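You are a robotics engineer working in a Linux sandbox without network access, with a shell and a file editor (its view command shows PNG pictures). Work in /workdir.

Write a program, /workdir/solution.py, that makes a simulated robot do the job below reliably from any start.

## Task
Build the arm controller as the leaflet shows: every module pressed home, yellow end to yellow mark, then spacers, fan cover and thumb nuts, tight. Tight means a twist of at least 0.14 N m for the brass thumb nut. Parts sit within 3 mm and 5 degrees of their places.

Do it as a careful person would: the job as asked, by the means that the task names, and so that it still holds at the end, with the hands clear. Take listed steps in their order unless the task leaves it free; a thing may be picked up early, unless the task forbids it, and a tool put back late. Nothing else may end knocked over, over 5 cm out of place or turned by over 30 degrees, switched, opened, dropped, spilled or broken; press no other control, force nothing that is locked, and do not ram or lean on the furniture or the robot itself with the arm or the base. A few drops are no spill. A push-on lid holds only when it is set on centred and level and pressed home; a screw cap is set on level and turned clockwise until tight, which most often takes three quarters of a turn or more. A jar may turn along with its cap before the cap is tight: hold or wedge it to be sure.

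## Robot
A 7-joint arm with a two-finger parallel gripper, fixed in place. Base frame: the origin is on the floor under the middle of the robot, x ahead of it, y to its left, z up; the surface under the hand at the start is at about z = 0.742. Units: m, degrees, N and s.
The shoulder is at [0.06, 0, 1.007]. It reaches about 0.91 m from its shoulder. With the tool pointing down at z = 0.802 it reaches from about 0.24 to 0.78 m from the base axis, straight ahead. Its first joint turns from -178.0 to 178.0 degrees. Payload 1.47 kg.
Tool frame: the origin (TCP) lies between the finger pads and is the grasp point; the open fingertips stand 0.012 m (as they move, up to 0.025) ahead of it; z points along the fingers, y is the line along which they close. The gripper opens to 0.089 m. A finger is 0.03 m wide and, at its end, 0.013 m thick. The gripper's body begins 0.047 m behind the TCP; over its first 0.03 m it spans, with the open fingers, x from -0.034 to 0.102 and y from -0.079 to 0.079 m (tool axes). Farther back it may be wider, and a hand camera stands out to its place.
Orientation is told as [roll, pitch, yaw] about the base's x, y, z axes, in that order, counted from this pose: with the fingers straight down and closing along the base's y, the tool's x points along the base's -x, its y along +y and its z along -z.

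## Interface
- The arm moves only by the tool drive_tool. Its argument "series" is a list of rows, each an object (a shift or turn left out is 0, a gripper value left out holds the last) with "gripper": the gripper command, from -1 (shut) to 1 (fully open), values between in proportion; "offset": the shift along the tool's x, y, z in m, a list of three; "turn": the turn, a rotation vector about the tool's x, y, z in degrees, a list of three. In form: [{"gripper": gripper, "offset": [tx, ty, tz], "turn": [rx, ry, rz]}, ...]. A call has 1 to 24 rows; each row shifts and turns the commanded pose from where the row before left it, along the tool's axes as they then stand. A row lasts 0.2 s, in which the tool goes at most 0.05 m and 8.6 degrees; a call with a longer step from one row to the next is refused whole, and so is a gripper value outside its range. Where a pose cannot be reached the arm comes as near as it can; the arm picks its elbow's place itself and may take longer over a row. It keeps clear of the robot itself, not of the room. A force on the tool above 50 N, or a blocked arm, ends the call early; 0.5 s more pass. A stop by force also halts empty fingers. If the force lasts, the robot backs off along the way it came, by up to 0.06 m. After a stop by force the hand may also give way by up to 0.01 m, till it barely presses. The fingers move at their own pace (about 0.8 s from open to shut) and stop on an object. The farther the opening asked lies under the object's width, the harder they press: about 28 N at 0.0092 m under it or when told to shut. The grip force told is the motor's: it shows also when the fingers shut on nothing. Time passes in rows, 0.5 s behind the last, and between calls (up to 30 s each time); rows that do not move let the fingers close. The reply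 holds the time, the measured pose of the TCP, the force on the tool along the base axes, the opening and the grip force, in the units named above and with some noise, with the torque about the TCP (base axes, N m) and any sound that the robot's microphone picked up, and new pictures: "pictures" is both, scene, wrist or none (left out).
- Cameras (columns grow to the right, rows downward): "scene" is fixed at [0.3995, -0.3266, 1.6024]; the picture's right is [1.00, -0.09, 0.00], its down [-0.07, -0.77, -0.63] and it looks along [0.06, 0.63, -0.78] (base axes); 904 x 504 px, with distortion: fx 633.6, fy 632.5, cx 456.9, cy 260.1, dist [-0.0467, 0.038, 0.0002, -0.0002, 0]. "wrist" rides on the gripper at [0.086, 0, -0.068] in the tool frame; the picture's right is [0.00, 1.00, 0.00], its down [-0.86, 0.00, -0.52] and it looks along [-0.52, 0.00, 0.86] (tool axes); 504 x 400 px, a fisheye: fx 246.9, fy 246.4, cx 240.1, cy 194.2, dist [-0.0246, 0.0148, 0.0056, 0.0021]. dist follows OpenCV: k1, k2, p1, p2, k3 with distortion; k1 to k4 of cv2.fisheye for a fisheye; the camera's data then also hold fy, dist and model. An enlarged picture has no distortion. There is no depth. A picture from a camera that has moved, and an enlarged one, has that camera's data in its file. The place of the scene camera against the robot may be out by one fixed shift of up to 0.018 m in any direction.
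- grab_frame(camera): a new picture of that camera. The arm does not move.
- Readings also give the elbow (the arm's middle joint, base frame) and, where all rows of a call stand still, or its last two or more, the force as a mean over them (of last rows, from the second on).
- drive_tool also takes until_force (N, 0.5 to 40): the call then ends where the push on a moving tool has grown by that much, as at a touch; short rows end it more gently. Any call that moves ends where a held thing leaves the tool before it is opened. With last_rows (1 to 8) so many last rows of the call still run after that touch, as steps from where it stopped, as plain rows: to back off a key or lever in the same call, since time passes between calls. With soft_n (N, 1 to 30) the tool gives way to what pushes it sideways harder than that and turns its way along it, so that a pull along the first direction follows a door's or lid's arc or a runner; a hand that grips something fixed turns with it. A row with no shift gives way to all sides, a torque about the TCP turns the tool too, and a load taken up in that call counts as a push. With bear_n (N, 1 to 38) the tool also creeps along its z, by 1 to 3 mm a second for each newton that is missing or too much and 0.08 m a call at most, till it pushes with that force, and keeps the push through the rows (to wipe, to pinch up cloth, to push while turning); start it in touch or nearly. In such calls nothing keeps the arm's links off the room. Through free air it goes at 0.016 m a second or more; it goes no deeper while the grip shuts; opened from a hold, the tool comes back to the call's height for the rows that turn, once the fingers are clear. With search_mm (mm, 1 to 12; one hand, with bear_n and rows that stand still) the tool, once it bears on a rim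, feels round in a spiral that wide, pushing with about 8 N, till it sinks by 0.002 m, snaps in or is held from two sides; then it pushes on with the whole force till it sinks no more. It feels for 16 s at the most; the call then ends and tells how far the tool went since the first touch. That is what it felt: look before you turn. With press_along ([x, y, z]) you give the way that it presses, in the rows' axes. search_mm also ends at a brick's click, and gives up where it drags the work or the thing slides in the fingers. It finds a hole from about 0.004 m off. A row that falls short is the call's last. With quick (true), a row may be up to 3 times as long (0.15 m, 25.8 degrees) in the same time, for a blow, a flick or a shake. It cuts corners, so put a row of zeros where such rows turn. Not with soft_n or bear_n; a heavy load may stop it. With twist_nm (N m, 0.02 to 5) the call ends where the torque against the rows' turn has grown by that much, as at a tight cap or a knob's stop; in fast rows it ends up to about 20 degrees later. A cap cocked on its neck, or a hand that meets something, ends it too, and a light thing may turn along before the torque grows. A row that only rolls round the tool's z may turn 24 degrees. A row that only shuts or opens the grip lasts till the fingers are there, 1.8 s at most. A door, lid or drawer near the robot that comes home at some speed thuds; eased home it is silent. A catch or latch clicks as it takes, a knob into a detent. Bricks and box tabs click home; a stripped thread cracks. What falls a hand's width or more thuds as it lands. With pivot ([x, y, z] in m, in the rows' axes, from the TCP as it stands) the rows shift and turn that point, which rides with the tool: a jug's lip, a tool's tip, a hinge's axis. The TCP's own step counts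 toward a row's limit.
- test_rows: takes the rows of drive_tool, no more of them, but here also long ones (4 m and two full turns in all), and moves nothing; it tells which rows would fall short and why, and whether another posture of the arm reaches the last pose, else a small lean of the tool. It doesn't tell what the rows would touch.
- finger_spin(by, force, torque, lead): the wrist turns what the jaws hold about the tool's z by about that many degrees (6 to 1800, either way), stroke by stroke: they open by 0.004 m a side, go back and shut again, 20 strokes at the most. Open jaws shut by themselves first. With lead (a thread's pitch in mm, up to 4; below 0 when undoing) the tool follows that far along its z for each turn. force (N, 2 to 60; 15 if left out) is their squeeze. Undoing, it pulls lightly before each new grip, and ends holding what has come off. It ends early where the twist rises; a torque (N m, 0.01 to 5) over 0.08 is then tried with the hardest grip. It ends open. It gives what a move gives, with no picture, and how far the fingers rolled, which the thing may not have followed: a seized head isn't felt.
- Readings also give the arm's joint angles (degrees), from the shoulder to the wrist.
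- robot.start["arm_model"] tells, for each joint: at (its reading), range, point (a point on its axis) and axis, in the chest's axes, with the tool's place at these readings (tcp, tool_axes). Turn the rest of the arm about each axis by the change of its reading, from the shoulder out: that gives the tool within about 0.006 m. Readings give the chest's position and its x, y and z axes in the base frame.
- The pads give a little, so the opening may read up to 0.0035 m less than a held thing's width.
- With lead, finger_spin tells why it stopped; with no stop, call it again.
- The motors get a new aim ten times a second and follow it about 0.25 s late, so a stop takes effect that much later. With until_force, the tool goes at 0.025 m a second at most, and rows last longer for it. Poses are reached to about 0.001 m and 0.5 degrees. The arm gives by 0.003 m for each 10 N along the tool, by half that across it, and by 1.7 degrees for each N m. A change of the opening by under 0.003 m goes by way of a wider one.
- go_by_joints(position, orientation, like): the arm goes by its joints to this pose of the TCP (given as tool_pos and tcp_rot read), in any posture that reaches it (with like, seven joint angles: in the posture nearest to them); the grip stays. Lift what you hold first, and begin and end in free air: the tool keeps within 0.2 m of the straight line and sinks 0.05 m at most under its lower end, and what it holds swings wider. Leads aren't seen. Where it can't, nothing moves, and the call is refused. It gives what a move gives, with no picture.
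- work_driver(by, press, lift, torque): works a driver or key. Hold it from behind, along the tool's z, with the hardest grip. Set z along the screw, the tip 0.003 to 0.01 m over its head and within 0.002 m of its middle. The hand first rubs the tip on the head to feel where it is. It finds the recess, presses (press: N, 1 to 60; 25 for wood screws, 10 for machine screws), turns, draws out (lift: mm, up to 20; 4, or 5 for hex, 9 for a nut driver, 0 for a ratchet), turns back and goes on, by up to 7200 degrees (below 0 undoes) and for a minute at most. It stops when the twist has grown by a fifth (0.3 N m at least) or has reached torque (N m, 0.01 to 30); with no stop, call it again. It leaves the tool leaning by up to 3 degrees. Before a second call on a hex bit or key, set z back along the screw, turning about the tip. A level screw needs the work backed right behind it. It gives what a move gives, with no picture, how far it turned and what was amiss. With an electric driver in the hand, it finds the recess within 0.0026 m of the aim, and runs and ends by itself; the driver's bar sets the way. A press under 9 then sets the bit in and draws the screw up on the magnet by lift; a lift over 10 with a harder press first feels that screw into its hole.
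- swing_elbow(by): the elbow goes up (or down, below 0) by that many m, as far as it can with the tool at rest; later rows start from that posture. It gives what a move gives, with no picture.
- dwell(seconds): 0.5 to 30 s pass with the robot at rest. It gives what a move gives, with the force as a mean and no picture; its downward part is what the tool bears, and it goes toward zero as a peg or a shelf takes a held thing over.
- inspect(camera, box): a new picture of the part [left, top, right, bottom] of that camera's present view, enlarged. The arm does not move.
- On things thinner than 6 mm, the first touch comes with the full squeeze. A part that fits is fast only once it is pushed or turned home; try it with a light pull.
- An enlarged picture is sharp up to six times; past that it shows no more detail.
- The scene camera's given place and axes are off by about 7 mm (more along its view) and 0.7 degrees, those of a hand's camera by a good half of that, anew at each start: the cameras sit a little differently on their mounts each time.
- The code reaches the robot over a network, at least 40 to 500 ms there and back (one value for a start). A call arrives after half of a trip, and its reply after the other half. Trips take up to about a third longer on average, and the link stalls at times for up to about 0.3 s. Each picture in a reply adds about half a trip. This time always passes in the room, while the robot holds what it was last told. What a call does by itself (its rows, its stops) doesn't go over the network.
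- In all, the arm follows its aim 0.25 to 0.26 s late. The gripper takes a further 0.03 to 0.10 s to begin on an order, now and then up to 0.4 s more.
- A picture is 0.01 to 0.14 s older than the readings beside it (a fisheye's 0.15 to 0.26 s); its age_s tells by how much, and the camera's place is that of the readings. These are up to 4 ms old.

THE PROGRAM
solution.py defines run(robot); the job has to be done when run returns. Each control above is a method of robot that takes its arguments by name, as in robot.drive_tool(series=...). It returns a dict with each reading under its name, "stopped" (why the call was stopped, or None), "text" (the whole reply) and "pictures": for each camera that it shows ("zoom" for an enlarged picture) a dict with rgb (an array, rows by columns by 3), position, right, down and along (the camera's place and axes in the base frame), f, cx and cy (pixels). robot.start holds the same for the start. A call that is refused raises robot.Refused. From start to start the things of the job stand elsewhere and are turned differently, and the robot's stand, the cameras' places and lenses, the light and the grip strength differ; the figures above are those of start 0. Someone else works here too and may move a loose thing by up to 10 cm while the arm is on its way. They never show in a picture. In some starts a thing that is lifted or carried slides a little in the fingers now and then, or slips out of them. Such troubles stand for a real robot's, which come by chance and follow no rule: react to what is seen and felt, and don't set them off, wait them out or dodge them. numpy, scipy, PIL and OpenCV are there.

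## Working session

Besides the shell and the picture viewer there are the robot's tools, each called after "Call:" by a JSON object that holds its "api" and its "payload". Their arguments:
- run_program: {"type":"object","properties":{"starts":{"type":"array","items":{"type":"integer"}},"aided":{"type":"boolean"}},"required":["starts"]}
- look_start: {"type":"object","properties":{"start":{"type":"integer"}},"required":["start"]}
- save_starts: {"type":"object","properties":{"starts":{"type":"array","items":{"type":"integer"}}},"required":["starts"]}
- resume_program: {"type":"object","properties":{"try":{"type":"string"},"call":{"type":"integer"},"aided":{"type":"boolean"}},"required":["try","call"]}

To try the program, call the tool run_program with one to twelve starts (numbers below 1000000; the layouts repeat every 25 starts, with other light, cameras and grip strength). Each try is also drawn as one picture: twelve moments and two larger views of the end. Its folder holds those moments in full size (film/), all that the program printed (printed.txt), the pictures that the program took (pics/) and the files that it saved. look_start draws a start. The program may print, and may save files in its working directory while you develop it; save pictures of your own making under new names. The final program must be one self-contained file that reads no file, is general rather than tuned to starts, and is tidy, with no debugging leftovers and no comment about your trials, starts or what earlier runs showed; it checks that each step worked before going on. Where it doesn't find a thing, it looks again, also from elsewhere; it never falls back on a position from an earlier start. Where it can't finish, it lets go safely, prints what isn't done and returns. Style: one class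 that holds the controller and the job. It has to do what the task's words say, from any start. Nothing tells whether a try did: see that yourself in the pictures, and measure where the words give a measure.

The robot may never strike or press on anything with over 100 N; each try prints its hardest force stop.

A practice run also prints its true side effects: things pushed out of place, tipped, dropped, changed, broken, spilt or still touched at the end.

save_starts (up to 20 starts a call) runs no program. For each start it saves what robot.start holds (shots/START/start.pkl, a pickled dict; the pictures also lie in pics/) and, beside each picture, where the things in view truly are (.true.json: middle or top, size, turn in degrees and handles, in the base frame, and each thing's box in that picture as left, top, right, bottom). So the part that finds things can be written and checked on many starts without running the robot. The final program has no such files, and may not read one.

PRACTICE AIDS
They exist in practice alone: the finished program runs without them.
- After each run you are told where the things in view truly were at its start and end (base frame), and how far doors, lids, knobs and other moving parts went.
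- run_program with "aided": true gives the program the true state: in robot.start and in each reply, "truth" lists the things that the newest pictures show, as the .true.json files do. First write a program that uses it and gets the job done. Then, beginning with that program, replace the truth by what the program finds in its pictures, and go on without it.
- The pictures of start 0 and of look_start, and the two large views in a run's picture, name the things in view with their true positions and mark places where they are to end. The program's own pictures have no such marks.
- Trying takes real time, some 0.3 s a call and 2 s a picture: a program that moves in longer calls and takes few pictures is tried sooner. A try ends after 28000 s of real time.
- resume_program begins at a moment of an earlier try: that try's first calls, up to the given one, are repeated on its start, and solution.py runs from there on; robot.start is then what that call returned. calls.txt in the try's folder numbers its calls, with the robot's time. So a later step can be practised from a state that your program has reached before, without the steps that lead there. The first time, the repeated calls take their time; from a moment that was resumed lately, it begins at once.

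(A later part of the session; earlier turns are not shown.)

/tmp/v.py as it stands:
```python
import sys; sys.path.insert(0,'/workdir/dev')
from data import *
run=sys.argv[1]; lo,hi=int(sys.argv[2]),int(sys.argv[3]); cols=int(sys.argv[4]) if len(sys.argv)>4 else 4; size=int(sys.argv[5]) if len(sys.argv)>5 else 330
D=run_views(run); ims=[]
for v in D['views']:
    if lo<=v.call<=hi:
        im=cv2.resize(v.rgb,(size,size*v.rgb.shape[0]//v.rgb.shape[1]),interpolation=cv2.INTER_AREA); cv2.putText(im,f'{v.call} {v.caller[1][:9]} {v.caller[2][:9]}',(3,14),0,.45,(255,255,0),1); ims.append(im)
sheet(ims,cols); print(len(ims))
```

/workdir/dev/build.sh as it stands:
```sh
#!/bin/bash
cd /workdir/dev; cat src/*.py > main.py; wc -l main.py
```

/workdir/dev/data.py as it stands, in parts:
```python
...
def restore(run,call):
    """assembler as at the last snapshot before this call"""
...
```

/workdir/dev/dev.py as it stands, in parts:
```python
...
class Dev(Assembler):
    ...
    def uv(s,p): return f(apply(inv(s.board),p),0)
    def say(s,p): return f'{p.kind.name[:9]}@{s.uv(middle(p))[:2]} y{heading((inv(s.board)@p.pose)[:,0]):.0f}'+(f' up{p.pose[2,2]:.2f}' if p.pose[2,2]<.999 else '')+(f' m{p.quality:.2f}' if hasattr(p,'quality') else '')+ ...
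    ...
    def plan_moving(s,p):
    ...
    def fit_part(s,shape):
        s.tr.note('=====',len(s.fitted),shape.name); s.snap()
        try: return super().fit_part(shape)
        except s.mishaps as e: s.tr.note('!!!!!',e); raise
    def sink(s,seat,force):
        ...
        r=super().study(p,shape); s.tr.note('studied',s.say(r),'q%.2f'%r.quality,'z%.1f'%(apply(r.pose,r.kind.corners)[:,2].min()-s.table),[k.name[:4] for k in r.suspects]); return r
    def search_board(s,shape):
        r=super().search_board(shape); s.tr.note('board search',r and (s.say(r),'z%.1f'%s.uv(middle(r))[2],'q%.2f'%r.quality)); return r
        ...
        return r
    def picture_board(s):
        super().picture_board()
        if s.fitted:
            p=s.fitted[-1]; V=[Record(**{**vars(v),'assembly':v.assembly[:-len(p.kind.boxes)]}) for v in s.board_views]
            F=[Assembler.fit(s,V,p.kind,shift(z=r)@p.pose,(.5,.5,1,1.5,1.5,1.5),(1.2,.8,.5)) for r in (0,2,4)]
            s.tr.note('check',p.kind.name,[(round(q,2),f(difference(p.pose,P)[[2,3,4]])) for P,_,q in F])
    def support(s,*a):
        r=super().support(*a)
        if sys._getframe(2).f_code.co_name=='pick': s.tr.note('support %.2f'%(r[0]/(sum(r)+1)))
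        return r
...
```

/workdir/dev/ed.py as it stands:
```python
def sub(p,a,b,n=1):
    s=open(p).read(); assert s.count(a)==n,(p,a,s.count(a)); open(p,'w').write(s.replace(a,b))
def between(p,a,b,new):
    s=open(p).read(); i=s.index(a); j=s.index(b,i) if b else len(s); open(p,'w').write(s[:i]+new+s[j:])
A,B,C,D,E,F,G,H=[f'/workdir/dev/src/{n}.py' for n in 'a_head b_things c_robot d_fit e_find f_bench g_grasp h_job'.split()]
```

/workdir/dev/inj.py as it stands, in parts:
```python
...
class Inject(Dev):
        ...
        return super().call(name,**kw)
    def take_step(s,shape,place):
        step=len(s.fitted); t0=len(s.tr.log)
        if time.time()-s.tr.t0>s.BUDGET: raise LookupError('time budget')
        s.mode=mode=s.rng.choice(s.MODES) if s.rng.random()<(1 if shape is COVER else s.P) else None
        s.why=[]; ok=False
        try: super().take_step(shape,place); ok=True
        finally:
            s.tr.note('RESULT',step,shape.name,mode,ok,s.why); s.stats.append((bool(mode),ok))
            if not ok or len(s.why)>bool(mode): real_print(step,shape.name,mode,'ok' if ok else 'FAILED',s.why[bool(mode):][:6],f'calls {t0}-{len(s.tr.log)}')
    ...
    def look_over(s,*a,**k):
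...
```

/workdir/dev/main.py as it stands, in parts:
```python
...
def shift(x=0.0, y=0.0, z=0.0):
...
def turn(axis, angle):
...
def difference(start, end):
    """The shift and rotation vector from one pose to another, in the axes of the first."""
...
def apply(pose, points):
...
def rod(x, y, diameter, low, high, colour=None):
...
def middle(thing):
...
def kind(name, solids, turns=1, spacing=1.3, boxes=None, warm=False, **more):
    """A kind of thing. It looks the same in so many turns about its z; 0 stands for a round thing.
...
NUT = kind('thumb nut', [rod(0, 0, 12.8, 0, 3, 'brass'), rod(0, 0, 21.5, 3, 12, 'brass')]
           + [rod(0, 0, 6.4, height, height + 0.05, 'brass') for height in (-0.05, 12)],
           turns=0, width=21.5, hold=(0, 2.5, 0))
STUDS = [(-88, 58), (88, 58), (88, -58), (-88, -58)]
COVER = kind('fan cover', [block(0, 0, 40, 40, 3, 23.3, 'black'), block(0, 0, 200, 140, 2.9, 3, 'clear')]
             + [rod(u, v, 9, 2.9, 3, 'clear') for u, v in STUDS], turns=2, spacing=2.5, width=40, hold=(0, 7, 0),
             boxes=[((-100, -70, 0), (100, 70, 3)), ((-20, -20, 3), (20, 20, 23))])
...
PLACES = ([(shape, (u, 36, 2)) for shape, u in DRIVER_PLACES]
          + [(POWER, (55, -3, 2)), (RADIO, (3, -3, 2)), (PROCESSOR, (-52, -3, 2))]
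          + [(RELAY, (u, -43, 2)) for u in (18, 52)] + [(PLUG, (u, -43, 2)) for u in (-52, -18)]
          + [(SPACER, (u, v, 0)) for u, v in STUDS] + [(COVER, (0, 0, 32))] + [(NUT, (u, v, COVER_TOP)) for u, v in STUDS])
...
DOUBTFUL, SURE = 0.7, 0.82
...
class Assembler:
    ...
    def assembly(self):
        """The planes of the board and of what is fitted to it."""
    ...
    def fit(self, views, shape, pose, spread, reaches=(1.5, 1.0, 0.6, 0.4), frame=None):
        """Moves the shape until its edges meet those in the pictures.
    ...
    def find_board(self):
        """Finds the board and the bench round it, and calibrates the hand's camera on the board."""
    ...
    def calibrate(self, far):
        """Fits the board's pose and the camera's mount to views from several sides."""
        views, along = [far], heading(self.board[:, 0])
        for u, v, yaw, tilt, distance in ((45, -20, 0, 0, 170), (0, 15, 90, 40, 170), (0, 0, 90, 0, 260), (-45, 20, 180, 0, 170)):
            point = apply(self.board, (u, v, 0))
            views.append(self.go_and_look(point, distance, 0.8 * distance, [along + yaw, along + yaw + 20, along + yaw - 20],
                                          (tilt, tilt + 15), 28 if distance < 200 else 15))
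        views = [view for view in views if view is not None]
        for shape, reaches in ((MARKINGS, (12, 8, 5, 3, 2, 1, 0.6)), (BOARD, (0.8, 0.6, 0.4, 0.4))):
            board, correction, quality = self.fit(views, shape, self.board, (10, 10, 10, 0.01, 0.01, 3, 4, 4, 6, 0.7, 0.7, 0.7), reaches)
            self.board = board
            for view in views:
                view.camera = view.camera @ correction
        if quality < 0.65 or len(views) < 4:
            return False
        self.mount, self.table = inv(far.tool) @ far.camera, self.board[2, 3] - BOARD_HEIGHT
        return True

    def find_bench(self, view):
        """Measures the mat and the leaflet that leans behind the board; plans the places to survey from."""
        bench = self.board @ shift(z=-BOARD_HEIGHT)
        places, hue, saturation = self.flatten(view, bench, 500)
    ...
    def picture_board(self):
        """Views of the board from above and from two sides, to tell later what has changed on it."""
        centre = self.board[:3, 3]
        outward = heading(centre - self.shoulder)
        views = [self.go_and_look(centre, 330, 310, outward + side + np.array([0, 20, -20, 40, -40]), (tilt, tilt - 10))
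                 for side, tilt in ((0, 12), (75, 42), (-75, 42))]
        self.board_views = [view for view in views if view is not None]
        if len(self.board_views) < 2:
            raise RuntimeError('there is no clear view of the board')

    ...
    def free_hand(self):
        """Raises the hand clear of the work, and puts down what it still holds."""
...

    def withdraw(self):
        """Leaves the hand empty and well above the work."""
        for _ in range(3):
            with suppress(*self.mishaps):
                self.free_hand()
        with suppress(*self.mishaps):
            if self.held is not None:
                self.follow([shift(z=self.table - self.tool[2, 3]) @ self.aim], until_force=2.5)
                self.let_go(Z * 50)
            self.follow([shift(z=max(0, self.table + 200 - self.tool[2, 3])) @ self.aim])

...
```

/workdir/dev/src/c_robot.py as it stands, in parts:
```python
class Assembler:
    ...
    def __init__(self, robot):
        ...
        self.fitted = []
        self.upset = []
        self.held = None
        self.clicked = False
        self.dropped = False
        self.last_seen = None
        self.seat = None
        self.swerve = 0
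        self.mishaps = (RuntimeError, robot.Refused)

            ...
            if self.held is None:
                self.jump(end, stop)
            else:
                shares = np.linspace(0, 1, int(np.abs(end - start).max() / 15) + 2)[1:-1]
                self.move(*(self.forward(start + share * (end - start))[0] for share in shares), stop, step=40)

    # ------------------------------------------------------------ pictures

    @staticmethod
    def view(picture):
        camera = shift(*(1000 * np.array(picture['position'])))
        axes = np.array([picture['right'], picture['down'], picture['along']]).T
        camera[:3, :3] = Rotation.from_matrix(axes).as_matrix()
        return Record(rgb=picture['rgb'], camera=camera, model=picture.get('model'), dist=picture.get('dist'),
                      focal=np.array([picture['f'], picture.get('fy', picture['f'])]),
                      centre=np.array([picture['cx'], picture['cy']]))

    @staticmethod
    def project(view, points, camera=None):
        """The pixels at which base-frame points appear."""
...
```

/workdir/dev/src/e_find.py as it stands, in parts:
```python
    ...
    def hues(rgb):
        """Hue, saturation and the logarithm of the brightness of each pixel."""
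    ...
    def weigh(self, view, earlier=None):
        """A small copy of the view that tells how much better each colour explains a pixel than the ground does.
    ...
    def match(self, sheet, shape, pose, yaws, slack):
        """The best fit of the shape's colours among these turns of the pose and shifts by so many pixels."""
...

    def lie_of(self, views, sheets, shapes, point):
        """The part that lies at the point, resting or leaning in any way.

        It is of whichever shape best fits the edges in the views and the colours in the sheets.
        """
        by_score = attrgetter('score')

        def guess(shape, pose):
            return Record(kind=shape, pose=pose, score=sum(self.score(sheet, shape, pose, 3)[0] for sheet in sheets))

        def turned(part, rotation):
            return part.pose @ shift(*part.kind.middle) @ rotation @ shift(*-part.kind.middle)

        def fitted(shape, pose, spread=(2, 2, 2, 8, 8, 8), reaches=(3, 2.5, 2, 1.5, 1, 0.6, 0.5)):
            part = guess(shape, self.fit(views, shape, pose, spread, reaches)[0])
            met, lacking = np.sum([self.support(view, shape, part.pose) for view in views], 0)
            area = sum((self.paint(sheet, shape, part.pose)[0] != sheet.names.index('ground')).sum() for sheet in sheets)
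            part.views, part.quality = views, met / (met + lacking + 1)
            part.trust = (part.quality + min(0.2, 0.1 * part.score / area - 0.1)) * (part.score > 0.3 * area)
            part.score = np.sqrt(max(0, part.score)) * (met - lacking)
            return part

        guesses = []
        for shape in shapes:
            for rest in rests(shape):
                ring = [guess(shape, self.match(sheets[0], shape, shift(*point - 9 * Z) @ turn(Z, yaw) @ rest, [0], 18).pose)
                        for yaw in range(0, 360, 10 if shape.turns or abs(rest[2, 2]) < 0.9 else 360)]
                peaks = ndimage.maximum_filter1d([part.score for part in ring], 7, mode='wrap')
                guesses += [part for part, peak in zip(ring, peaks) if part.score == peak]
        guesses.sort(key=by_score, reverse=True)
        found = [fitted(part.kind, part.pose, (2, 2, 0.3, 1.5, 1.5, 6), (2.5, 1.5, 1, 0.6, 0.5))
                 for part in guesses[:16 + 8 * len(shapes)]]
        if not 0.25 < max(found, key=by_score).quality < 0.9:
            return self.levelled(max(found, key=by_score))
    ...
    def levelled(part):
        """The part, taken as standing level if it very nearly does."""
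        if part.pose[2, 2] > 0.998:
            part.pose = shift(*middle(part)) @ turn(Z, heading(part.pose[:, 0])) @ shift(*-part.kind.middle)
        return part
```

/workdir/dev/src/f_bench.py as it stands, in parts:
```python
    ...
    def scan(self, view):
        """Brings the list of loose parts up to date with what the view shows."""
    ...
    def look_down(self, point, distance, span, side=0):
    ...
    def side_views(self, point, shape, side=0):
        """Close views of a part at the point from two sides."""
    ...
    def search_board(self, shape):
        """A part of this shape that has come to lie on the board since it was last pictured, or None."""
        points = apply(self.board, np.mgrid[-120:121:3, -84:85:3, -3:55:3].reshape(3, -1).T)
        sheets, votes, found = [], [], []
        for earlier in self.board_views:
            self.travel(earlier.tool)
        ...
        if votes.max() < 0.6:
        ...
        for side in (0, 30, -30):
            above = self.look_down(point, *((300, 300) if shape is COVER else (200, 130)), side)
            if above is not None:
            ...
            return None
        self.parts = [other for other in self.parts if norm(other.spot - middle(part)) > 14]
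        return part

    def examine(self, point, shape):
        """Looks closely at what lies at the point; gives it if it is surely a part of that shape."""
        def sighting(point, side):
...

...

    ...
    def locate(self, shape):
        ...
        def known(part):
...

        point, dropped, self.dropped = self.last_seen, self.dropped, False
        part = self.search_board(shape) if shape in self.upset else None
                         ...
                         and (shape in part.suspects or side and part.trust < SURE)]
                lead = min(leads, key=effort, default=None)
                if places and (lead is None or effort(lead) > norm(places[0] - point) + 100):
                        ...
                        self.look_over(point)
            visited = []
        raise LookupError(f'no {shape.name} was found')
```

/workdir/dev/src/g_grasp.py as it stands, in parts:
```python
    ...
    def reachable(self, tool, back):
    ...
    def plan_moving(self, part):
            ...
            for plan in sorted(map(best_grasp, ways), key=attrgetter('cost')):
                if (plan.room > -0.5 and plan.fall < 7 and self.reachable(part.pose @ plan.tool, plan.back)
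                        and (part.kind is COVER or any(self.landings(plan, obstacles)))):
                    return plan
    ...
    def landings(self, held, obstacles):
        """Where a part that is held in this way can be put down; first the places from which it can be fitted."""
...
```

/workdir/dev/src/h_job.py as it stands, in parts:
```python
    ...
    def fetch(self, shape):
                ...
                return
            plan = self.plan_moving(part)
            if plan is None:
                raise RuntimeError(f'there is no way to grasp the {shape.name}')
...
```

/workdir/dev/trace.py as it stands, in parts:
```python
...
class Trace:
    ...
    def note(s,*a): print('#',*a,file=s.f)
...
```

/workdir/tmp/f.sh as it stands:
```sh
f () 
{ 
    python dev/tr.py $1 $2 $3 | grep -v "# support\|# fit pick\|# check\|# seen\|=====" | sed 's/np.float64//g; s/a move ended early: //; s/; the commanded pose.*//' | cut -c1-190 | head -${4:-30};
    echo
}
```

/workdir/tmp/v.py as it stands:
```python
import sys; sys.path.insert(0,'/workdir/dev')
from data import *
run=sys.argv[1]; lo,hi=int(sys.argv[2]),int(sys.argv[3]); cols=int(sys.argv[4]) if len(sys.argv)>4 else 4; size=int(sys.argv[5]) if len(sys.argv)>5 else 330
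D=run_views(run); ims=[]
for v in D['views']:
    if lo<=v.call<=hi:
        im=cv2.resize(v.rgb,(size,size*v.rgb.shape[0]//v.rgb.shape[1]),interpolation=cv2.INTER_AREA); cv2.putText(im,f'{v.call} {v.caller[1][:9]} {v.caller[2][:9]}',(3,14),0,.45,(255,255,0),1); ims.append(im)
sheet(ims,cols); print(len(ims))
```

View /workdir/tmp/m.png

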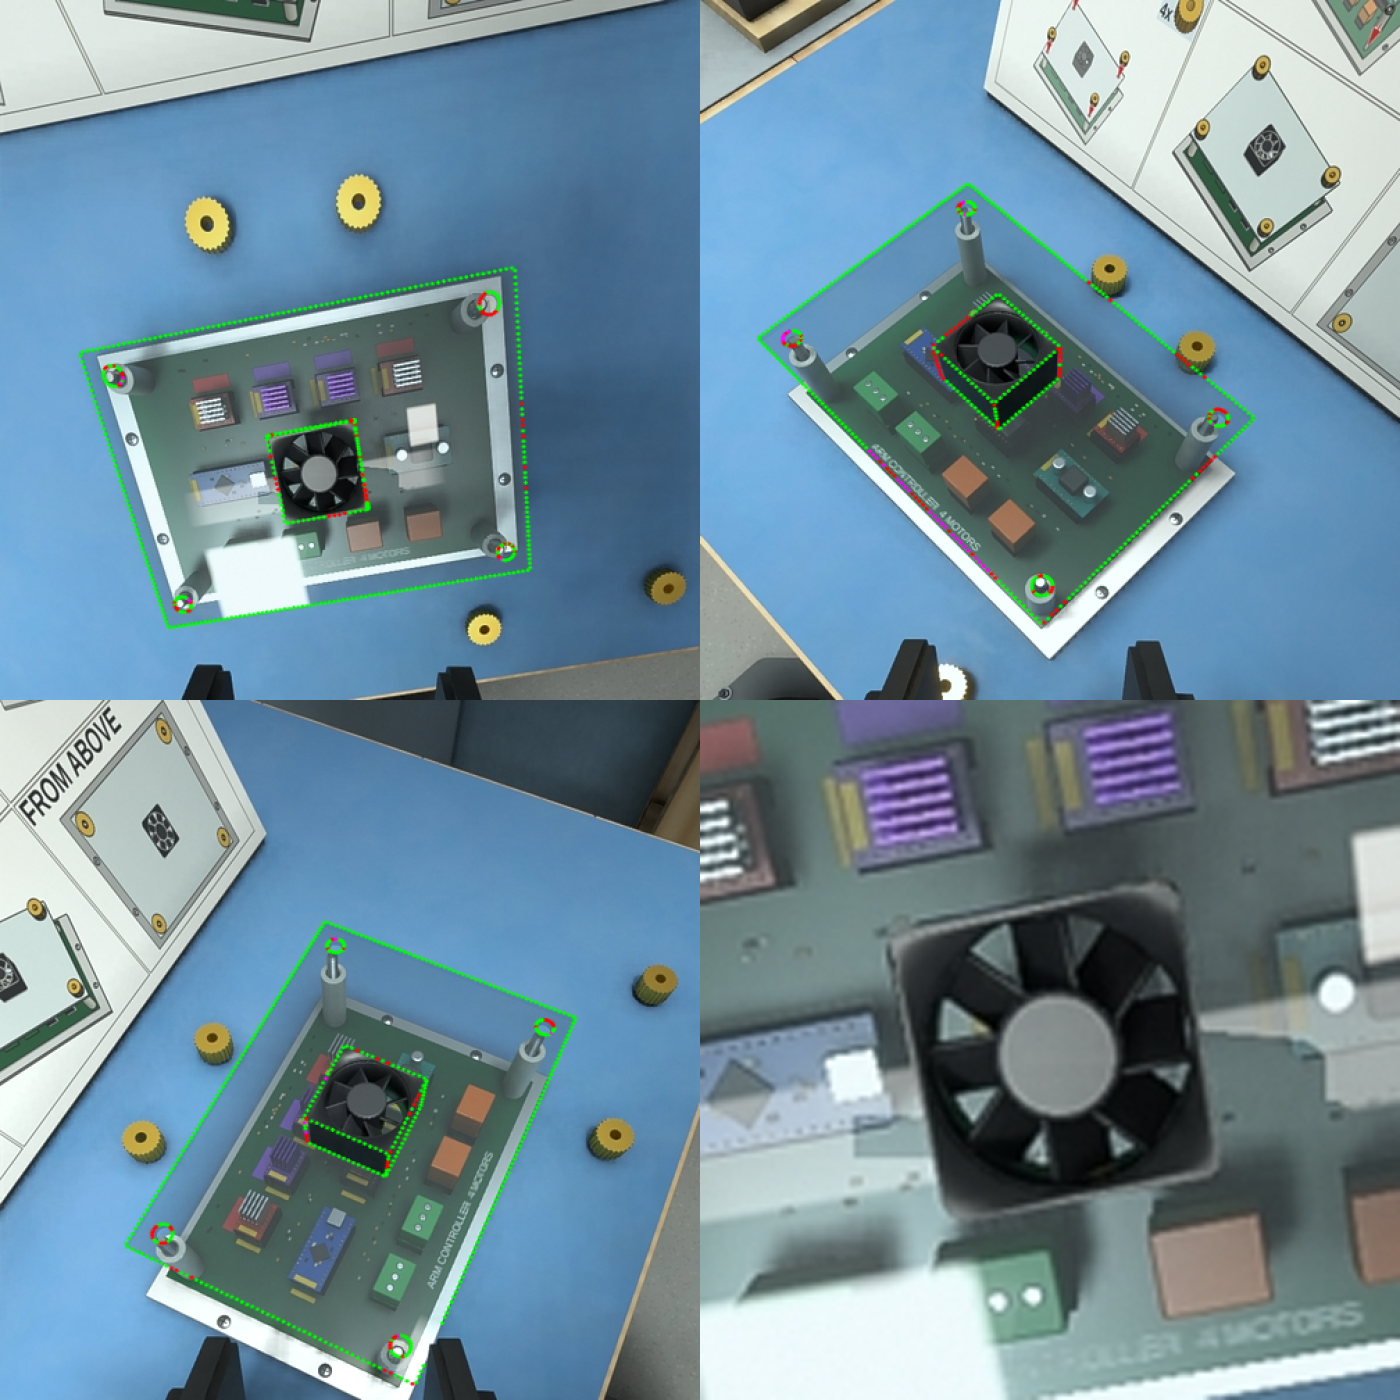

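```bash
cd /workdir; . tmp/f.sh; f 021_start185 740 790 20; python tmp/v.py 021_start185 745 785 4 380; cat tmp/k2.py | head -30
```

```text
740 # board search None
751 # studied blue proc@[236.0, 30.0] y66 m0.92 t1.12 q0.92 z-0.3 ['blue']
  TRUE 760 ['blue proc@[238.0, 30.0, 8.0] y66 tilt0']
761 # INJECT board [64.0, 33.0, 81.0]
  TRUE 762 ['blue proc@[22.0, 19.0, 10.0] y-7 tilt85']
763 # !!!!! injected: the held thing left the tool
785 # vote 2.21 [15.0, 18.0, 6.0] blue proc@[22.0, 19.0] y-7 up-0.01 m0.98 t0.00 q0.98
785 # board search None

9
import sys,re; sys.path.insert(0,'/workdir/dev')
from data import *
from collections import defaultdict
T=defaultdict(list); Fa=[]
for run in sorted(glob.glob('/workdir/runs/01[789]*')):
    L=pickle.load(open(run+'/log.pkl','rb')); D=pickle.load(open(run+'/views.pkl','rb')); B=D['board']; V={v['call']:v for v in D['views']}; n=0
    for l in open(run+'/trace.txt'):
        m=re.match(r'(\d+) ',l)
        if m: n=int(m[1])
        if l.startswith('# seen') and n in V and 'examine' in V[n]['caller']:
            tr=[(kind_of(t['name']),apply(inv(B),np.array(t['centre'])*1e3),t.get('tilt',0)) for e in L[max(0,n-3):n+1] for t in e.get('truth') or [] if kind_of(t['name'])]
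            for s in eval(l[7:]):
                m=re.match(r'(.*?)@\[(.*?), (.*?)\] y\S+ m(\S+) t(\S+)',s); p=np.array([float(m[2]),float(m[3])]); me,t=float(m[4]),float(m[5])
                if t<=.82: continue
                near=[(k,q,ti) for k,q,ti in tr if norm(q[:2]-p)<12]
                ok=any(k.name.startswith(m[1]) and norm(q[:2]-p)<4 and (ti<10 or k is SPACER and ti>170) for k,q,ti in near)
                if ok: T[m[1]].append(me)
                elif len(L[n-1].get('truth') or [])<16: Fa.append((me,t,m[1],p.tolist(),[(k.name[:6],ti) for k,q,ti in near][:1],run[-3:]))
for k,v in T.items(): print(k,len(v),np.percentile(v,[0,3,10,50]))
Fa.sort(reverse=True); print(len(Fa)); print(*[f for f in Fa if not f[4]][:40],sep='\n'); print(*[f for f in Fa if f[4]][:25],sep='\n')
```

View /workdir/tmp/m.png

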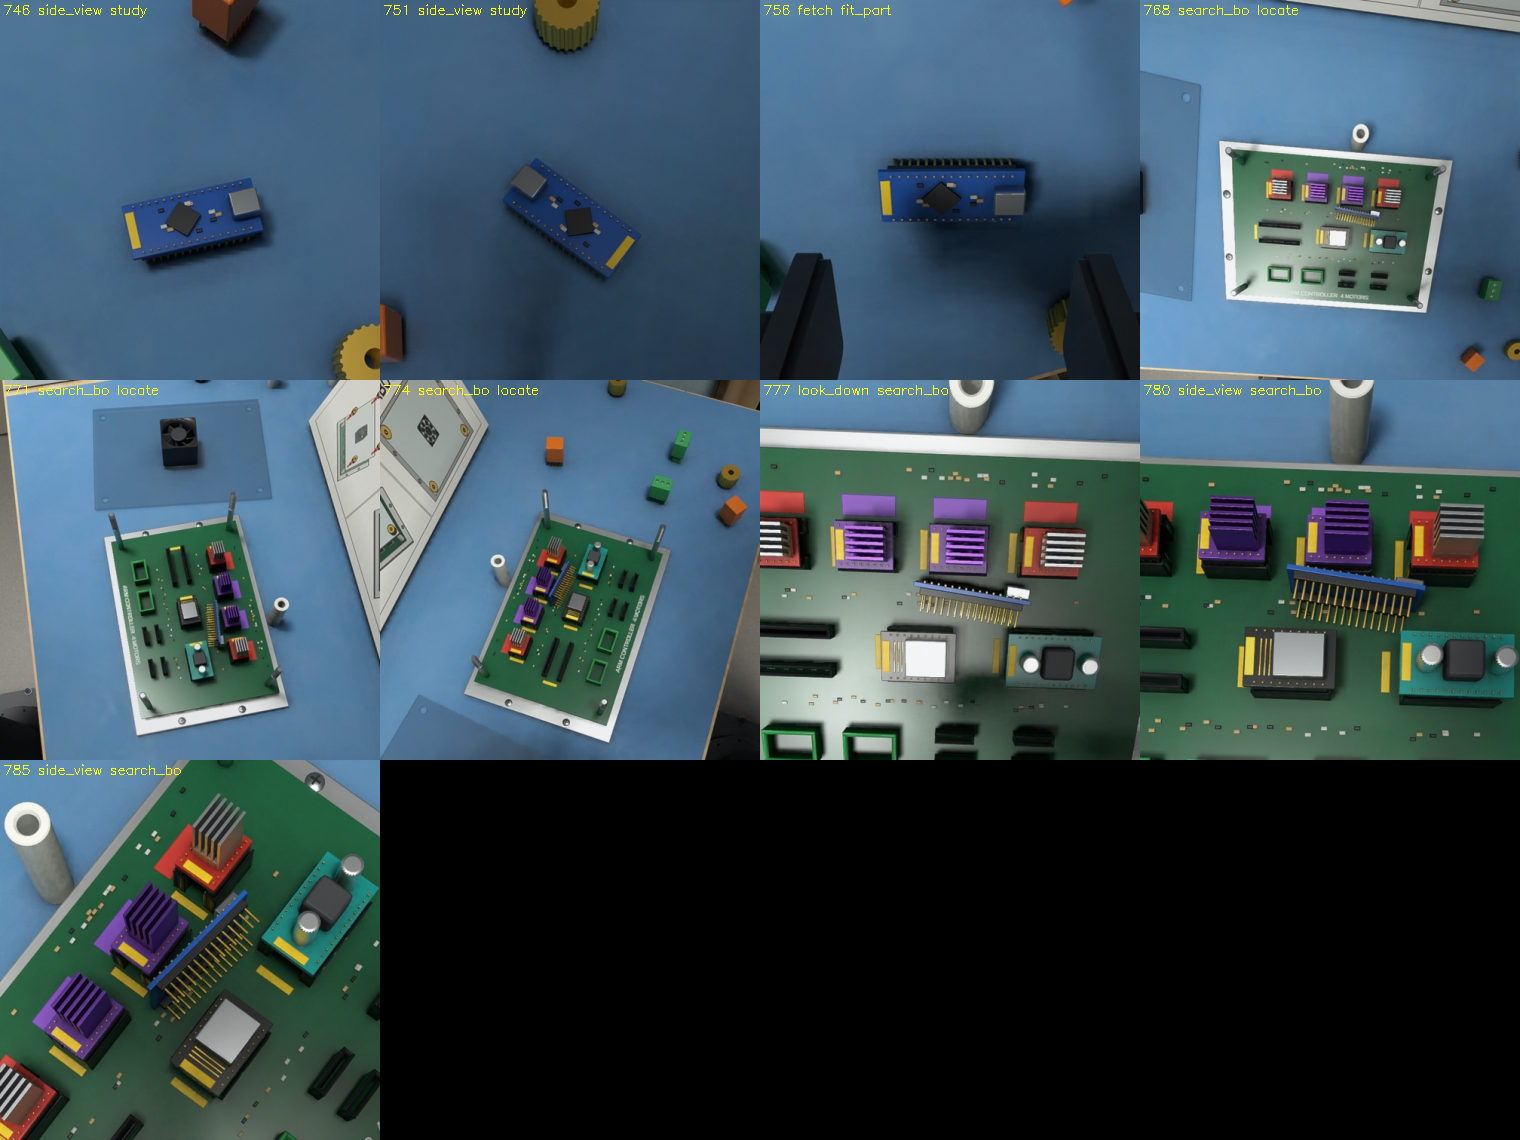

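```bash
cd /workdir/dev; cat > /tmp/e.py <<'E'
from ed import *
# lie_of: height of the first guesses, colour gate
sub(E,"def lie_of(self, views, sheets, shapes, point):","def lie_of(self, views, sheets, shapes, point, floor):")
sub(E,'''        It is of whichever shape best fits the edges in the views and the colours in the sheets.
''','''        It is of whichever shape best fits the edges in the views and the colours in the sheets.
        The floor is the height of what it presumably lies on.
''')
sub(E,"shift(*point - 9 * Z) @ turn(Z, yaw) @ rest","shift(*point[:2], floor) @ turn(Z, yaw) @ rest")
sub(E,"""            part.trust = (part.quality + min(0.2, 0.1 * part.score / area - 0.1)) * (part.score > 0.3 * area)
""","""            plausible = part.score > 0.3 * area or part.quality > 0.92
            part.trust = (part.quality + np.clip(0.1 * part.score / area - 0.1, -0.1, 0.2)) * plausible
""")
sub(E,'''    @staticmethod
    def levelled(part):''','''    def lie_of_cover(self, views, point):
        """The cover, level or leaning, found near the point by the pale hub of its fan and then by its outline."""
        def support(pose):
            met, lacking = np.sum([self.support(view, COVER, pose) for view in views], 0)
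            return met / (met + lacking + 1)

        def fitted(pose):
            return self.fit(views, COVER, pose, (1, 1, 1, 4, 4, 4), (8, 6, 4, 3, 2, 1, 0.6))[0]

        hubs = np.mgrid[-100:101:2, -100:101:2, 18:92:2].reshape(3, -1).T + [*point[:2], self.table]
        contrasts = []
        for view in views:
            scale, light = view.focal[0] / norm(view.camera[:3, 3] - point), self.hues(view.rgb)[2]
            disc, ring = (cv2.circle(np.zeros((99, 99), np.uint8), (49, 49), int(radius * scale), 1, thickness)
                          for radius, thickness in ((4.5, -1), (13, 2)))
            contrast = cv2.erode(light, disc) - cv2.filter2D(light, -1, ring / ring.sum())
            contrasts.append(ndimage.map_coordinates(contrast, self.project(view, hubs).T[::-1], order=1))
        hub = shift(*hubs[(np.min(contrasts, 0) + np.mean(contrasts, 0)).argmax()])
        poses = [hub @ turn(X, roll) @ turn(Y, pitch) @ turn(Z, yaw) @ shift(z=-HUB_TOP)
                 for roll, pitch, yaw in product(range(-24, 25, 6), range(-24, 25, 6), range(0, 180, 5))]
        pose = max(map(fitted, sorted(poses, key=support, reverse=True)[:60]), key=support)
        return self.levelled(Record(kind=COVER, pose=pose, views=views, quality=support(pose), trust=support(pose) + 0.05))

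    @staticmethod
    def levelled(part):''')
sub(E,"if part.pose[2, 2] > 0.998:","if part.pose[2, 2] > (0.9999 if part.kind is COVER else 0.998):")
sub(B,"STUDS = [","HUB_TOP = 22.0\nSTUDS = [")
E
PYTHONPATH=. python /tmp/e.py && ./build.sh; cd ..; cat > tmp/c2.py <<'E'
import sys,time; sys.path.insert(0,'/workdir/dev')
from data import *
HUB=kind('hub',[rod(0,0,17,21.9,22,'metal')],turns=0)
for run,sets,true in (('021_start176',((946,949,952),(955,958,961),(964,967,970)),(3,0,41.5,0)),('021_start178',((1223,1226,1229),(1232,1235,1238),(1241,1244,1247)),(0,0,32,0))):
  for calls in sets:
    D,a=restore(run,calls[0]); V=[D['by'][c] for c in calls]
    P=a.board@shift(*true[:3])@turn(Z,true[3])
    P2,_,q=a.fit(V,COVER,P,(2,2,2,2,2,2),(3,2,1.5,1,.6,.5))
    H,_,q=a.fit(V,HUB,P2,(2,2,3,.01,.01,.01),(3,2,1.5,1,.6,.5))
    t=time.time(); r=a.lie_of_cover(V,P[:3,3]+(30,-20,0))
    print(run,'hub',difference(P2,H)[:3],round(q,2),'found',difference(P2,r.pose),round(r.quality,2),round(time.time()-t))
E
python tmp/c2.py
```

```text
1552 main.py
021_start176 hub [ 0.19 -0.13 -0.32] 0.97 found [  -0.01    0.02    0.01   -0.11    0.06 -180.  ] 0.9 86
021_start176 hub [-0.03  0.01  0.05] 0.96 found [  -0.     -0.01    0.01    0.     -0.04 -180.  ] 0.91 84
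021_start176 hub [-0.08 -0.02 -0.42] 0.96 found [  0.01  -0.02   0.    -0.07   0.11 180.  ] 0.9 84
021_start178 hub [-0.27  0.01 -0.15] 1.0 found [ -0.05  -0.03   0.02  -0.15   0.05 179.99] 0.97 84
021_start178 hub [-0.35 -0.28 -0.1 ] 1.0 found [  0.04   0.12   0.04  -0.27  -0.51 179.93] 0.97 85
021_start178 hub [-0.1  -0.22 -0.19] 0.99 found [  0.15   0.09  -0.24   0.04  -0.29 179.73] 0.98 114
```

```bash
cd /workdir; grep -n "lie_of\|HUB_TOP" dev/src/*.py dev/dev.py | cut -c1-170; wc -l dev/main.py; cat solution.py
```

```text
dev/src/b_things.py:110:HUB_TOP = 22.0
dev/src/e_find.py:209:    def lie_of(self, views, sheets, shapes, point, floor):
dev/src/e_find.py:259:    def lie_of_cover(self, views, point):
dev/src/e_find.py:277:        poses = [hub @ turn(X, roll) @ turn(Y, pitch) @ turn(Z, yaw) @ shift(z=-HUB_TOP)
dev/src/f_bench.py:150:        part = self.lie_of(views, [self.weigh(view) for view in views], shapes, sighting.spot)
dev/src/f_bench.py:187:                found.append(self.lie_of([above] + self.side_views(point, shape, side), sheets, [shape], point))
dev/dev.py:49:    def lie_of(s,views,sheets,shapes,point):
dev/dev.py:50:        r=super().lie_of(views,sheets,shapes,point)
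1552 dev/main.py
import sys
sys.path.insert(0,'/workdir/dev')
from inj import run
```

```bash
cd /workdir/dev; cat > /tmp/e.py <<'E'
from ed import *
sub(E,"def lie_of(self, views, sheets, shapes, point, floor):","def lie_of(self, views, sheets, shapes, point):")
sub(E,'''        The floor is the height of what it presumably lies on.
''','')
sub(E,'''                ring = [guess(shape, self.match(sheets[0], shape, shift(*point[:2], floor) @ turn(Z, yaw) @ rest, [0], 18).pose)
''','''                foot = shift(*point[:2], max(self.table, point[2] - apply(rest, shape.middle)[2]))
                ring = [guess(shape, self.match(sheets[0], shape, foot @ turn(Z, yaw) @ rest, [0], 18).pose)
''')
sub(E,"product(range(-24, 25, 6), range(-24, 25, 6), range(0, 180, 5))","product(range(-24, 25, 8), range(-24, 25, 8), range(0, 180, 6))")
sub(E,"reverse=True)[:60]), key=support)","reverse=True)[:40]), key=support)")
sub(E,"""        return self.levelled(Record(kind=COVER, pose=pose, views=views, quality=support(pose), trust=support(pose) + 0.05))
""","""        return self.levelled(Record(kind=COVER, pose=pose, views=views, quality=support(pose), trust=support(pose) + 0.05,
                                    spot=apply(pose, COVER.middle), suspects=[COVER], peak=1))
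""")
sub(F,"""        part = self.lie_of(views, [self.weigh(view) for view in views], shapes, sighting.spot)
""","""        point = np.r_[sighting.spot[:2], self.table]
        if shape is COVER:
            part = self.lie_of_cover(views, point)
        else:
            part = self.lie_of(views, [self.weigh(view) for view in views], shapes, point)
""")
between(F,"            above = self.look_down(point, *((300, 300)","        self.parts = [other for other in self.parts if norm(other.spot - middle(part)) > 14]","""            above = self.look_down(point, 200, 130, side)
            if above is not None:
                self.scan(above)
                found.append(self.lie_of([above] + self.side_views(point, shape, side), sheets, [shape], point))
                if found[-1].trust > SURE or found[-1].quality < 0.3:
                    break
        part = max(found, key=attrgetter('trust'), default=None)
        if part is None or part.trust < DOUBTFUL or any(norm(middle(part) - middle(other)) < 6 for other in self.fitted):
            return None
""")
sub(F,'''    def examine(self, point, shape):''','''    def search_cover(self):
        """The cover, if it has come to lie on the mat or the board near where it was last seen; or None."""
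        point = np.r_[self.last_seen[:2], self.table + 40]
        for side in (0, 30):
            views = [self.look_down(point, 330, 330, side)] + self.side_views(point, COVER, side)
            part = self.lie_of_cover([view for view in views if view is not None], point)
            if part.trust > SURE:
                self.parts = [other for other in self.parts if other.kind is not COVER] + [part]
                return part
        return None

    def examine(self, point, shape):''')
between(F,"        point, dropped, self.dropped =","                lead = min(leads","""        def untried(part):
            return (all(norm(part.spot - spot) > 12 for spot in visited)
                    and not any(part.kind is old.kind and norm(part.spot - old.spot) < 12 for old in settled))

        point, dropped, self.dropped = self.last_seen, self.dropped, False
        if shape in self.upset:
            part = self.search_cover() if shape is COVER else self.search_board(shape)
            if part is not None:
                return part
        settled = [part for part in self.parts if part.trust > SURE and (dropped or not known(part))]
        for side in (0, 50, -50):
            places, visited = sorted([point] + self.tiles, key=lambda place: norm(place - point)), []
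            for _ in range(40):
                leads = [part for part in self.parts if untried(part) and (shape in part.suspects or side and part.trust < SURE)]
""")
sub(F,"            visited = []\n        raise","            settled = []\n        raise")
sub(G,"""                if (plan.room > -0.5 and plan.fall < 7 and self.reachable(part.pose @ plan.tool, plan.back)
                        and (part.kind is COVER or any(self.landings(plan, obstacles)))):""","""                if (plan.room > -0.5 and plan.fall < 7 and self.reachable(part.pose @ plan.tool, plan.back)
                        and any(self.landings(plan, obstacles))):""")
sub(H,"            plan = self.plan_moving(part)\n","            plan = None if shape is COVER else self.plan_moving(part)\n")
sub(C,"self.mishaps = (RuntimeError, robot.Refused)","self.mishaps = (RuntimeError, ValueError, cv2.error, robot.Refused)")
sub('/workdir/dev/dev.py',"    def picture_board(s):","""    def lie_of_cover(s,views,point):
        r=super().lie_of_cover(views,point); s.tr.note('cover',s.say(r),'z%.1f'%s.uv(middle(r))[2]); return r
    def picture_board(s):""")
sub('/workdir/dev/dev.py',"except s.mishaps as e: s.tr.note('!!!!!',e); raise","except s.mishaps as e: s.tr.note('!!!!!',e, '' if isinstance(e,RuntimeError) else traceback.format_exc()[-600:]); raise")
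E
PYTHONPATH=. python /tmp/e.py && ./build.sh; cd ..; sed -i 's/for calls in sets:/for calls in sets[:2]:/' tmp/c2.py; python tmp/c2.py &
cat > tmp/k3.py <<'E'
import glob,re,numpy as np
from collections import defaultdict
T=defaultdict(list)
for run in sorted(glob.glob('/workdir/runs/021*')):
    for l in open(run+'/trace.txt'):
        if l.startswith('# check'):
            l=l.replace('np.float64','').replace('np.float32',''); i=l.index('['); F=eval(l[i:]); name=l[8:i-1]
            b=max(F,key=lambda x:x[0]); T[name].append((round(float(F[0][0]),2),round(float(b[0]),2),b[1][0],round(float(np.hypot(*b[1][1:])),1)))
        if l.startswith('# pressed'): T['pressed'].append(float(l.split()[-1]))
for k,v in T.items():
    v=np.array(v)
    print(k,len(v),'min',v.min(0),'med',np.median(v,0).round(2),'max',v.max(0))
E
python tmp/k3.py; wait
```

```text
1572 main.py
pressed 52 min -1.68 med 0.19 max 1.67
red driver 12 min [ 0.69  0.71 -0.8   0.5 ] med [0.86 0.87 0.55 1.35] max [0.92 0.92 2.   4.5 ]
purple driver 12 min [0.61 0.63 0.2  0.6 ] med [0.86 0.86 0.55 1.2 ] max [0.89 0.89 1.4  2.  ]
teal power module 6 min [ 0.87  0.87 -0.5   0.3 ] med [0.89 0.89 0.35 0.65] max [0.9 0.9 0.8 0.9]
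black radio module 5 min [0.76 0.79 0.1  0.3 ] med [0.92 0.92 0.6  0.8 ] max [0.94 0.94 0.8  1.7 ]
blue processor 4 min [0.93 0.93 0.2  0.7 ] med [0.96 0.96 0.3  0.95] max [0.97 0.97 0.5  2.  ]
orange relay 7 min [ 0.78  0.78 -0.6   0.7 ] med [0.91 0.93 0.3  1.5 ] max [0.96 0.96 0.9  2.  ]
green plug 6 min [ 0.77  0.77 -0.7   0.8 ] med [ 0.8  0.8 -0.4  1.2] max [0.85 0.85 0.   1.8 ]
spacer 10 min [ 0.84  0.84 -0.8   0.1 ] med [ 0.88  0.89 -0.4   0.35] max [0.94 0.94 0.8  0.8 ]
021_start176 hub [ 0.19 -0.13 -0.32] 0.97 found [  -0.01    0.02    0.01   -0.11    0.06 -180.  ] 0.91 49
021_start176 hub [-0.03  0.01  0.05] 0.96 found [   0.13   -0.13   -0.11    0.     -0.04 -179.8 ] 0.91 50
021_start178 hub [-0.27  0.01 -0.15] 1.0 found [  0.    -0.02   0.05  -0.15   0.05 179.99] 0.96 52
021_start178 hub [-0.35 -0.28 -0.1 ] 1.0 found [   0.04   -0.     -0.02    0.27    0.5  -179.86] 0.97 45
```

```bash
cd /workdir/dev; cat > /tmp/e.py <<'E'
from ed import *
between(F,"        self.board_views = [view for view in views if view is not None]","    def search_board",'''        views = [view for view in views if view is not None]
        if len(views) < 2:
            raise RuntimeError('there is no clear view of the board')
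        return views

    def seated(self, part, views):
        """Whether the views of the board show the part that was fitted last down on its seat."""
        views = [Record(**{**vars(view), 'assembly': view.assembly[:-len(part.kind.boxes)]}) for view in views]
        fits = [self.fit(views, part.kind, shift(z=rise) @ part.pose, (0.5, 0.5, 1, 1.5, 1.5, 1.5), (1.2, 0.8, 0.5))
                for rise in (0, 2, 4)]
        pose, _, quality = max(fits, key=lambda fit: fit[2])
        return quality > 0.35 and pose[2, 3] < part.pose[2, 3] + 3.5

''')
between(H,"    def take_step","    def withdraw",'''    def persist(self, action, *arguments):
        """Carries out the action, and tries anew, looking from other sides, whenever something goes wrong."""
        for attempt, swerve in enumerate((0, 0, 20, -20, 40, -40) * 2):
            self.swerve = swerve
            try:
                if attempt:
                    self.free_hand()
                action(*arguments)
                return
            except self.mishaps as trouble:
                print(f'Trying again: {trouble}.')
        raise LookupError('too many attempts have failed')

    def survey(self):
        self.find_board()
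        for tile in self.tiles:
            self.look_over(tile, span=260)
        self.board_views = self.picture_board()

    def take_step(self, step, shape):
        """Fits the part of this step of the leaflet and looks at the result; a nut is known by its twist."""
        if len(self.fitted) == step:
            self.fit_part(shape)
        views = self.picture_board()
        if shape is not NUT and not self.seated(self.fitted[step], views):
            self.needed.insert(0, self.fitted.pop().kind)
            self.upset.append(shape)
            raise RuntimeError(f'the {shape.name} is not seen on its seat')
        self.board_views = views

    def assemble(self):
        self.persist(self.survey)
        for step, (shape, place) in enumerate(PLACES):
            self.seat, self.last_seen = self.board @ shift(*place), self.board[:3, 3]
            self.persist(self.take_step, step, shape)

''')
V='/workdir/dev/dev.py'
between(V,"    def picture_board(s):","    def support(s,*a):","""    def seated(s,p,views):
        r=super().seated(p,views); s.tr.note('check',p.kind.name,r); return r
""")
I='/workdir/dev/inj.py'
sub(I,"""    def take_step(s,shape,place):
        step=len(s.fitted); t0""","""    def persist(s,action,*args):
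        if not args: s.why=[]; return super().persist(action)
        step,shape=args; t0""")
sub(I,"super().take_step(shape,place); ok=True","super().persist(action,*args); ok=True")
E
PYTHONPATH=. python /tmp/e.py && ./build.sh; for f in src/*.py; do awk -v f=$f 'length>120{print substr(f,5,1)":"NR":"$0}' $f; done | wc -l;  for f in src/*.py; do awk -v f=$f 'length>120{print substr(f,5,1)":"NR":"$0}' $f; done; python -m pyflakes main.py 2>&1 | head
```

```text
1593 main.py
41
b:13:GLOSS = {'red': 0.1, 'orange': 0.15, 'yellow': 0.15, 'brass': 0.3, 'teal': 0.05, 'blue': 0.1, 'purple': 0.05, 'black': 0.05}
b:40:    """For each whole degree of turn about a level axis: the height of the centre of mass, and the turn it topples to."""
b:59:            if (shape.turns == 1 or angle <= 180) and (axis is X or angle % 180) and (shape is not SPACER or angle < 180)]
b:70:    volumes = [cv2.contourArea(solid.corners[0, :, :2].astype(np.float32)) * (solid.high - solid.low) for solid in solids]
b:82:    slab = rows + [block(0, 0, length, breadth, 8.5, 10.1, colour), block(mark[0], 0, 2.85, mark[1], 10.1, 10.2, 'yellow')]
b:101:RELAY = kind('orange relay', [block(0, side * 6, 15, *row) for side in (-1, 1) for row in ((0.6, 0, 6, 'pins'), (2.5, 5.8, 6, 'black'))]
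b:127:             + [block(u, v + side * row, length, 4.43, 0, 8, 'black') for u, v, length, row in SOCKETS for side in (-1, 1)]
b:131:             + [((u - length / 2, v - row - 2.2, 0), (u + length / 2, v + row + 2.2, 8)) for u, v, length, row in SOCKETS]
b:133:MARKINGS = kind('board', [solid if solid.colour in ('white', 'red', 'yellow') else Record(**{**vars(solid), 'colour': None})
b:141:          + [(SPACER, (u, v, 0)) for u, v in STUDS] + [(COVER, (0, 0, 32))] + [(NUT, (u, v, COVER_TOP)) for u, v in STUDS])
c:255:        view.tool, view.camera, view.fingers, view.assembly = self.tool, camera, self.fingers(), np.array(self.assembly())
d:31:        offset = offsets[best] + (0.25 * (before - after) / np.minimum(before - 2 * peak + after, -1e-9)).clip(-0.5, 0.5)
d:53:            return np.concatenate([((self.project(view, apply(where, points), view.camera @ mount) - pixels) * across).sum(1)
e:20:        solids = [(solid.colour or 'metal', apply(thing.pose, solid.corners)) for thing in things for solid in thing.kind.solids]
e:57:        share, *sums = (cv2.blur(part, (71, 71)) + 0.01 * part.mean() for part in mat * [0 * hue + 1, hue, saturation, light])
e:59:        colours = {name: likeness(*colour[:4], mat[2] + np.log(colour[4]), colour[5]) for name, colour in COLOURS.items()}
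e:72:            plain += 0.35 * likeness(tint, 1, depth, 0.04, level, 0.13) + 0.15 * likeness(tint, 3, depth, 0.07, level - 0.5, 0.45)
e:101:                    cv2.fillConvexPoly(labels, cv2.convexHull(points.reshape(-1, 2)), sheet.names.index(name), cv2.LINE_8, 4)
e:117:        (score, step), pose = max(((self.score(sheet, shape, pose, slack), pose) for pose in poses), key=lambda x: x[0][0])
e:151:        found = [refined(guess, 0) for guess in guesses[:5] if guess.score >= guesses[0].score - 0.5 * abs(guesses[0].score)]
e:203:            point = self.ground(sheet, self.project(sheet, centre) + self.score(sheet, shape, pose, slack)[1], centre[2])
e:225:            area = sum((self.paint(sheet, shape, part.pose)[0] != sheet.names.index('ground')).sum() for sheet in sheets)
e:280:        return self.levelled(Record(kind=COVER, pose=pose, views=views, quality=support(pose), trust=support(pose) + 0.05,
f:60:        for u, v, yaw, tilt, distance in ((45, -20, 0, 0, 170), (0, 15, 90, 40, 170), (0, 0, 90, 0, 260), (-45, 20, 180, 0, 170)):
f:62:            views.append(self.go_and_look(point, distance, 0.8 * distance, [along + yaw, along + yaw + 20, along + yaw - 20],
f:66:            board, correction, quality = self.fit(views, shape, self.board, (10, 10, 10, 0.01, 0.01, 3, 4, 4, 6, 0.7, 0.7, 0.7), reaches)
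f:87:        sheet, _, quality = self.fit([view], LEAFLET, stand @ turn(X, 60), (15, 15, 0.01, 1, 0.01, 3), (20, 12, 8, 5, 3, 2), stand)
f:104:        beyond = [((-1500, -1500), (left - 50, 1500)), ((right + 25, -1500), (1500, 1500)), ((-1500, -1500), (1500, front - 22))]
f:142:        views = [self.go_and_look(point, *framing, outward + way * np.array([55, 35, 75, 0, 110, 140]), (45, 35, 25, 10))
f:204:        if part is None or part.trust < DOUBTFUL or any(norm(middle(part) - middle(other)) < 6 for other in self.fitted):
f:263:                leads = [part for part in self.parts if untried(part) and (shape in part.suspects or side and part.trust < SURE)]
g:5:        """What a pose and the straight way back from it have to spare, from obstacles and from the end of the arm's reach."""
g:85:        room = min(self.room(tool, opening, obstacles, back), self.clearance(tool, width, obstacles[:-1]) + 1, 2 * (overlap - 3))
g:93:                      final=way.final, widest=max(widths) + 3, tolerance=max(width - 5, 9), room=room, cost=cost, fall=fall, stance=stance)
g:137:        self.held = Record(**{**vars(plan), 'grip': shift(miss[0], 0, miss[2]) @ plan.grip, 'width': self.gap, 'origin': pose})
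g:138:        if not plan.width - plan.tolerance < self.gap < plan.widest or self.follow([shift(z=10) @ self.aim], until_force=12):
g:163:        cells = np.array(list(product(np.arange(left + 50, right - 50, 12), np.arange(front + 35, back, 12), [-BOARD_HEIGHT])))
g:166:        cost = (norm(spots - self.tool[:3, 3], axis=1) / 20 - np.minimum(room, 60) + np.maximum(front + 100 - cells[:, 1], 0) / 3
g:173:        for choosy, spot, side in product((True, False), self.free_spots()[:600:5], (0, 45, -45, 90, -90, 135, -135, 180)):
g:176:            if (self.clearance(landing.tool, held.width + 7, obstacles[:-1]) > 8 and self.reachable(landing.tool, Z * CARRY_HEIGHT)
g:191:        landings = [self.landing(held, held.origin, held.origin)] if held.kind is COVER else self.landings(held, self.obstacles())
python3.13: No module named pyflakes
```

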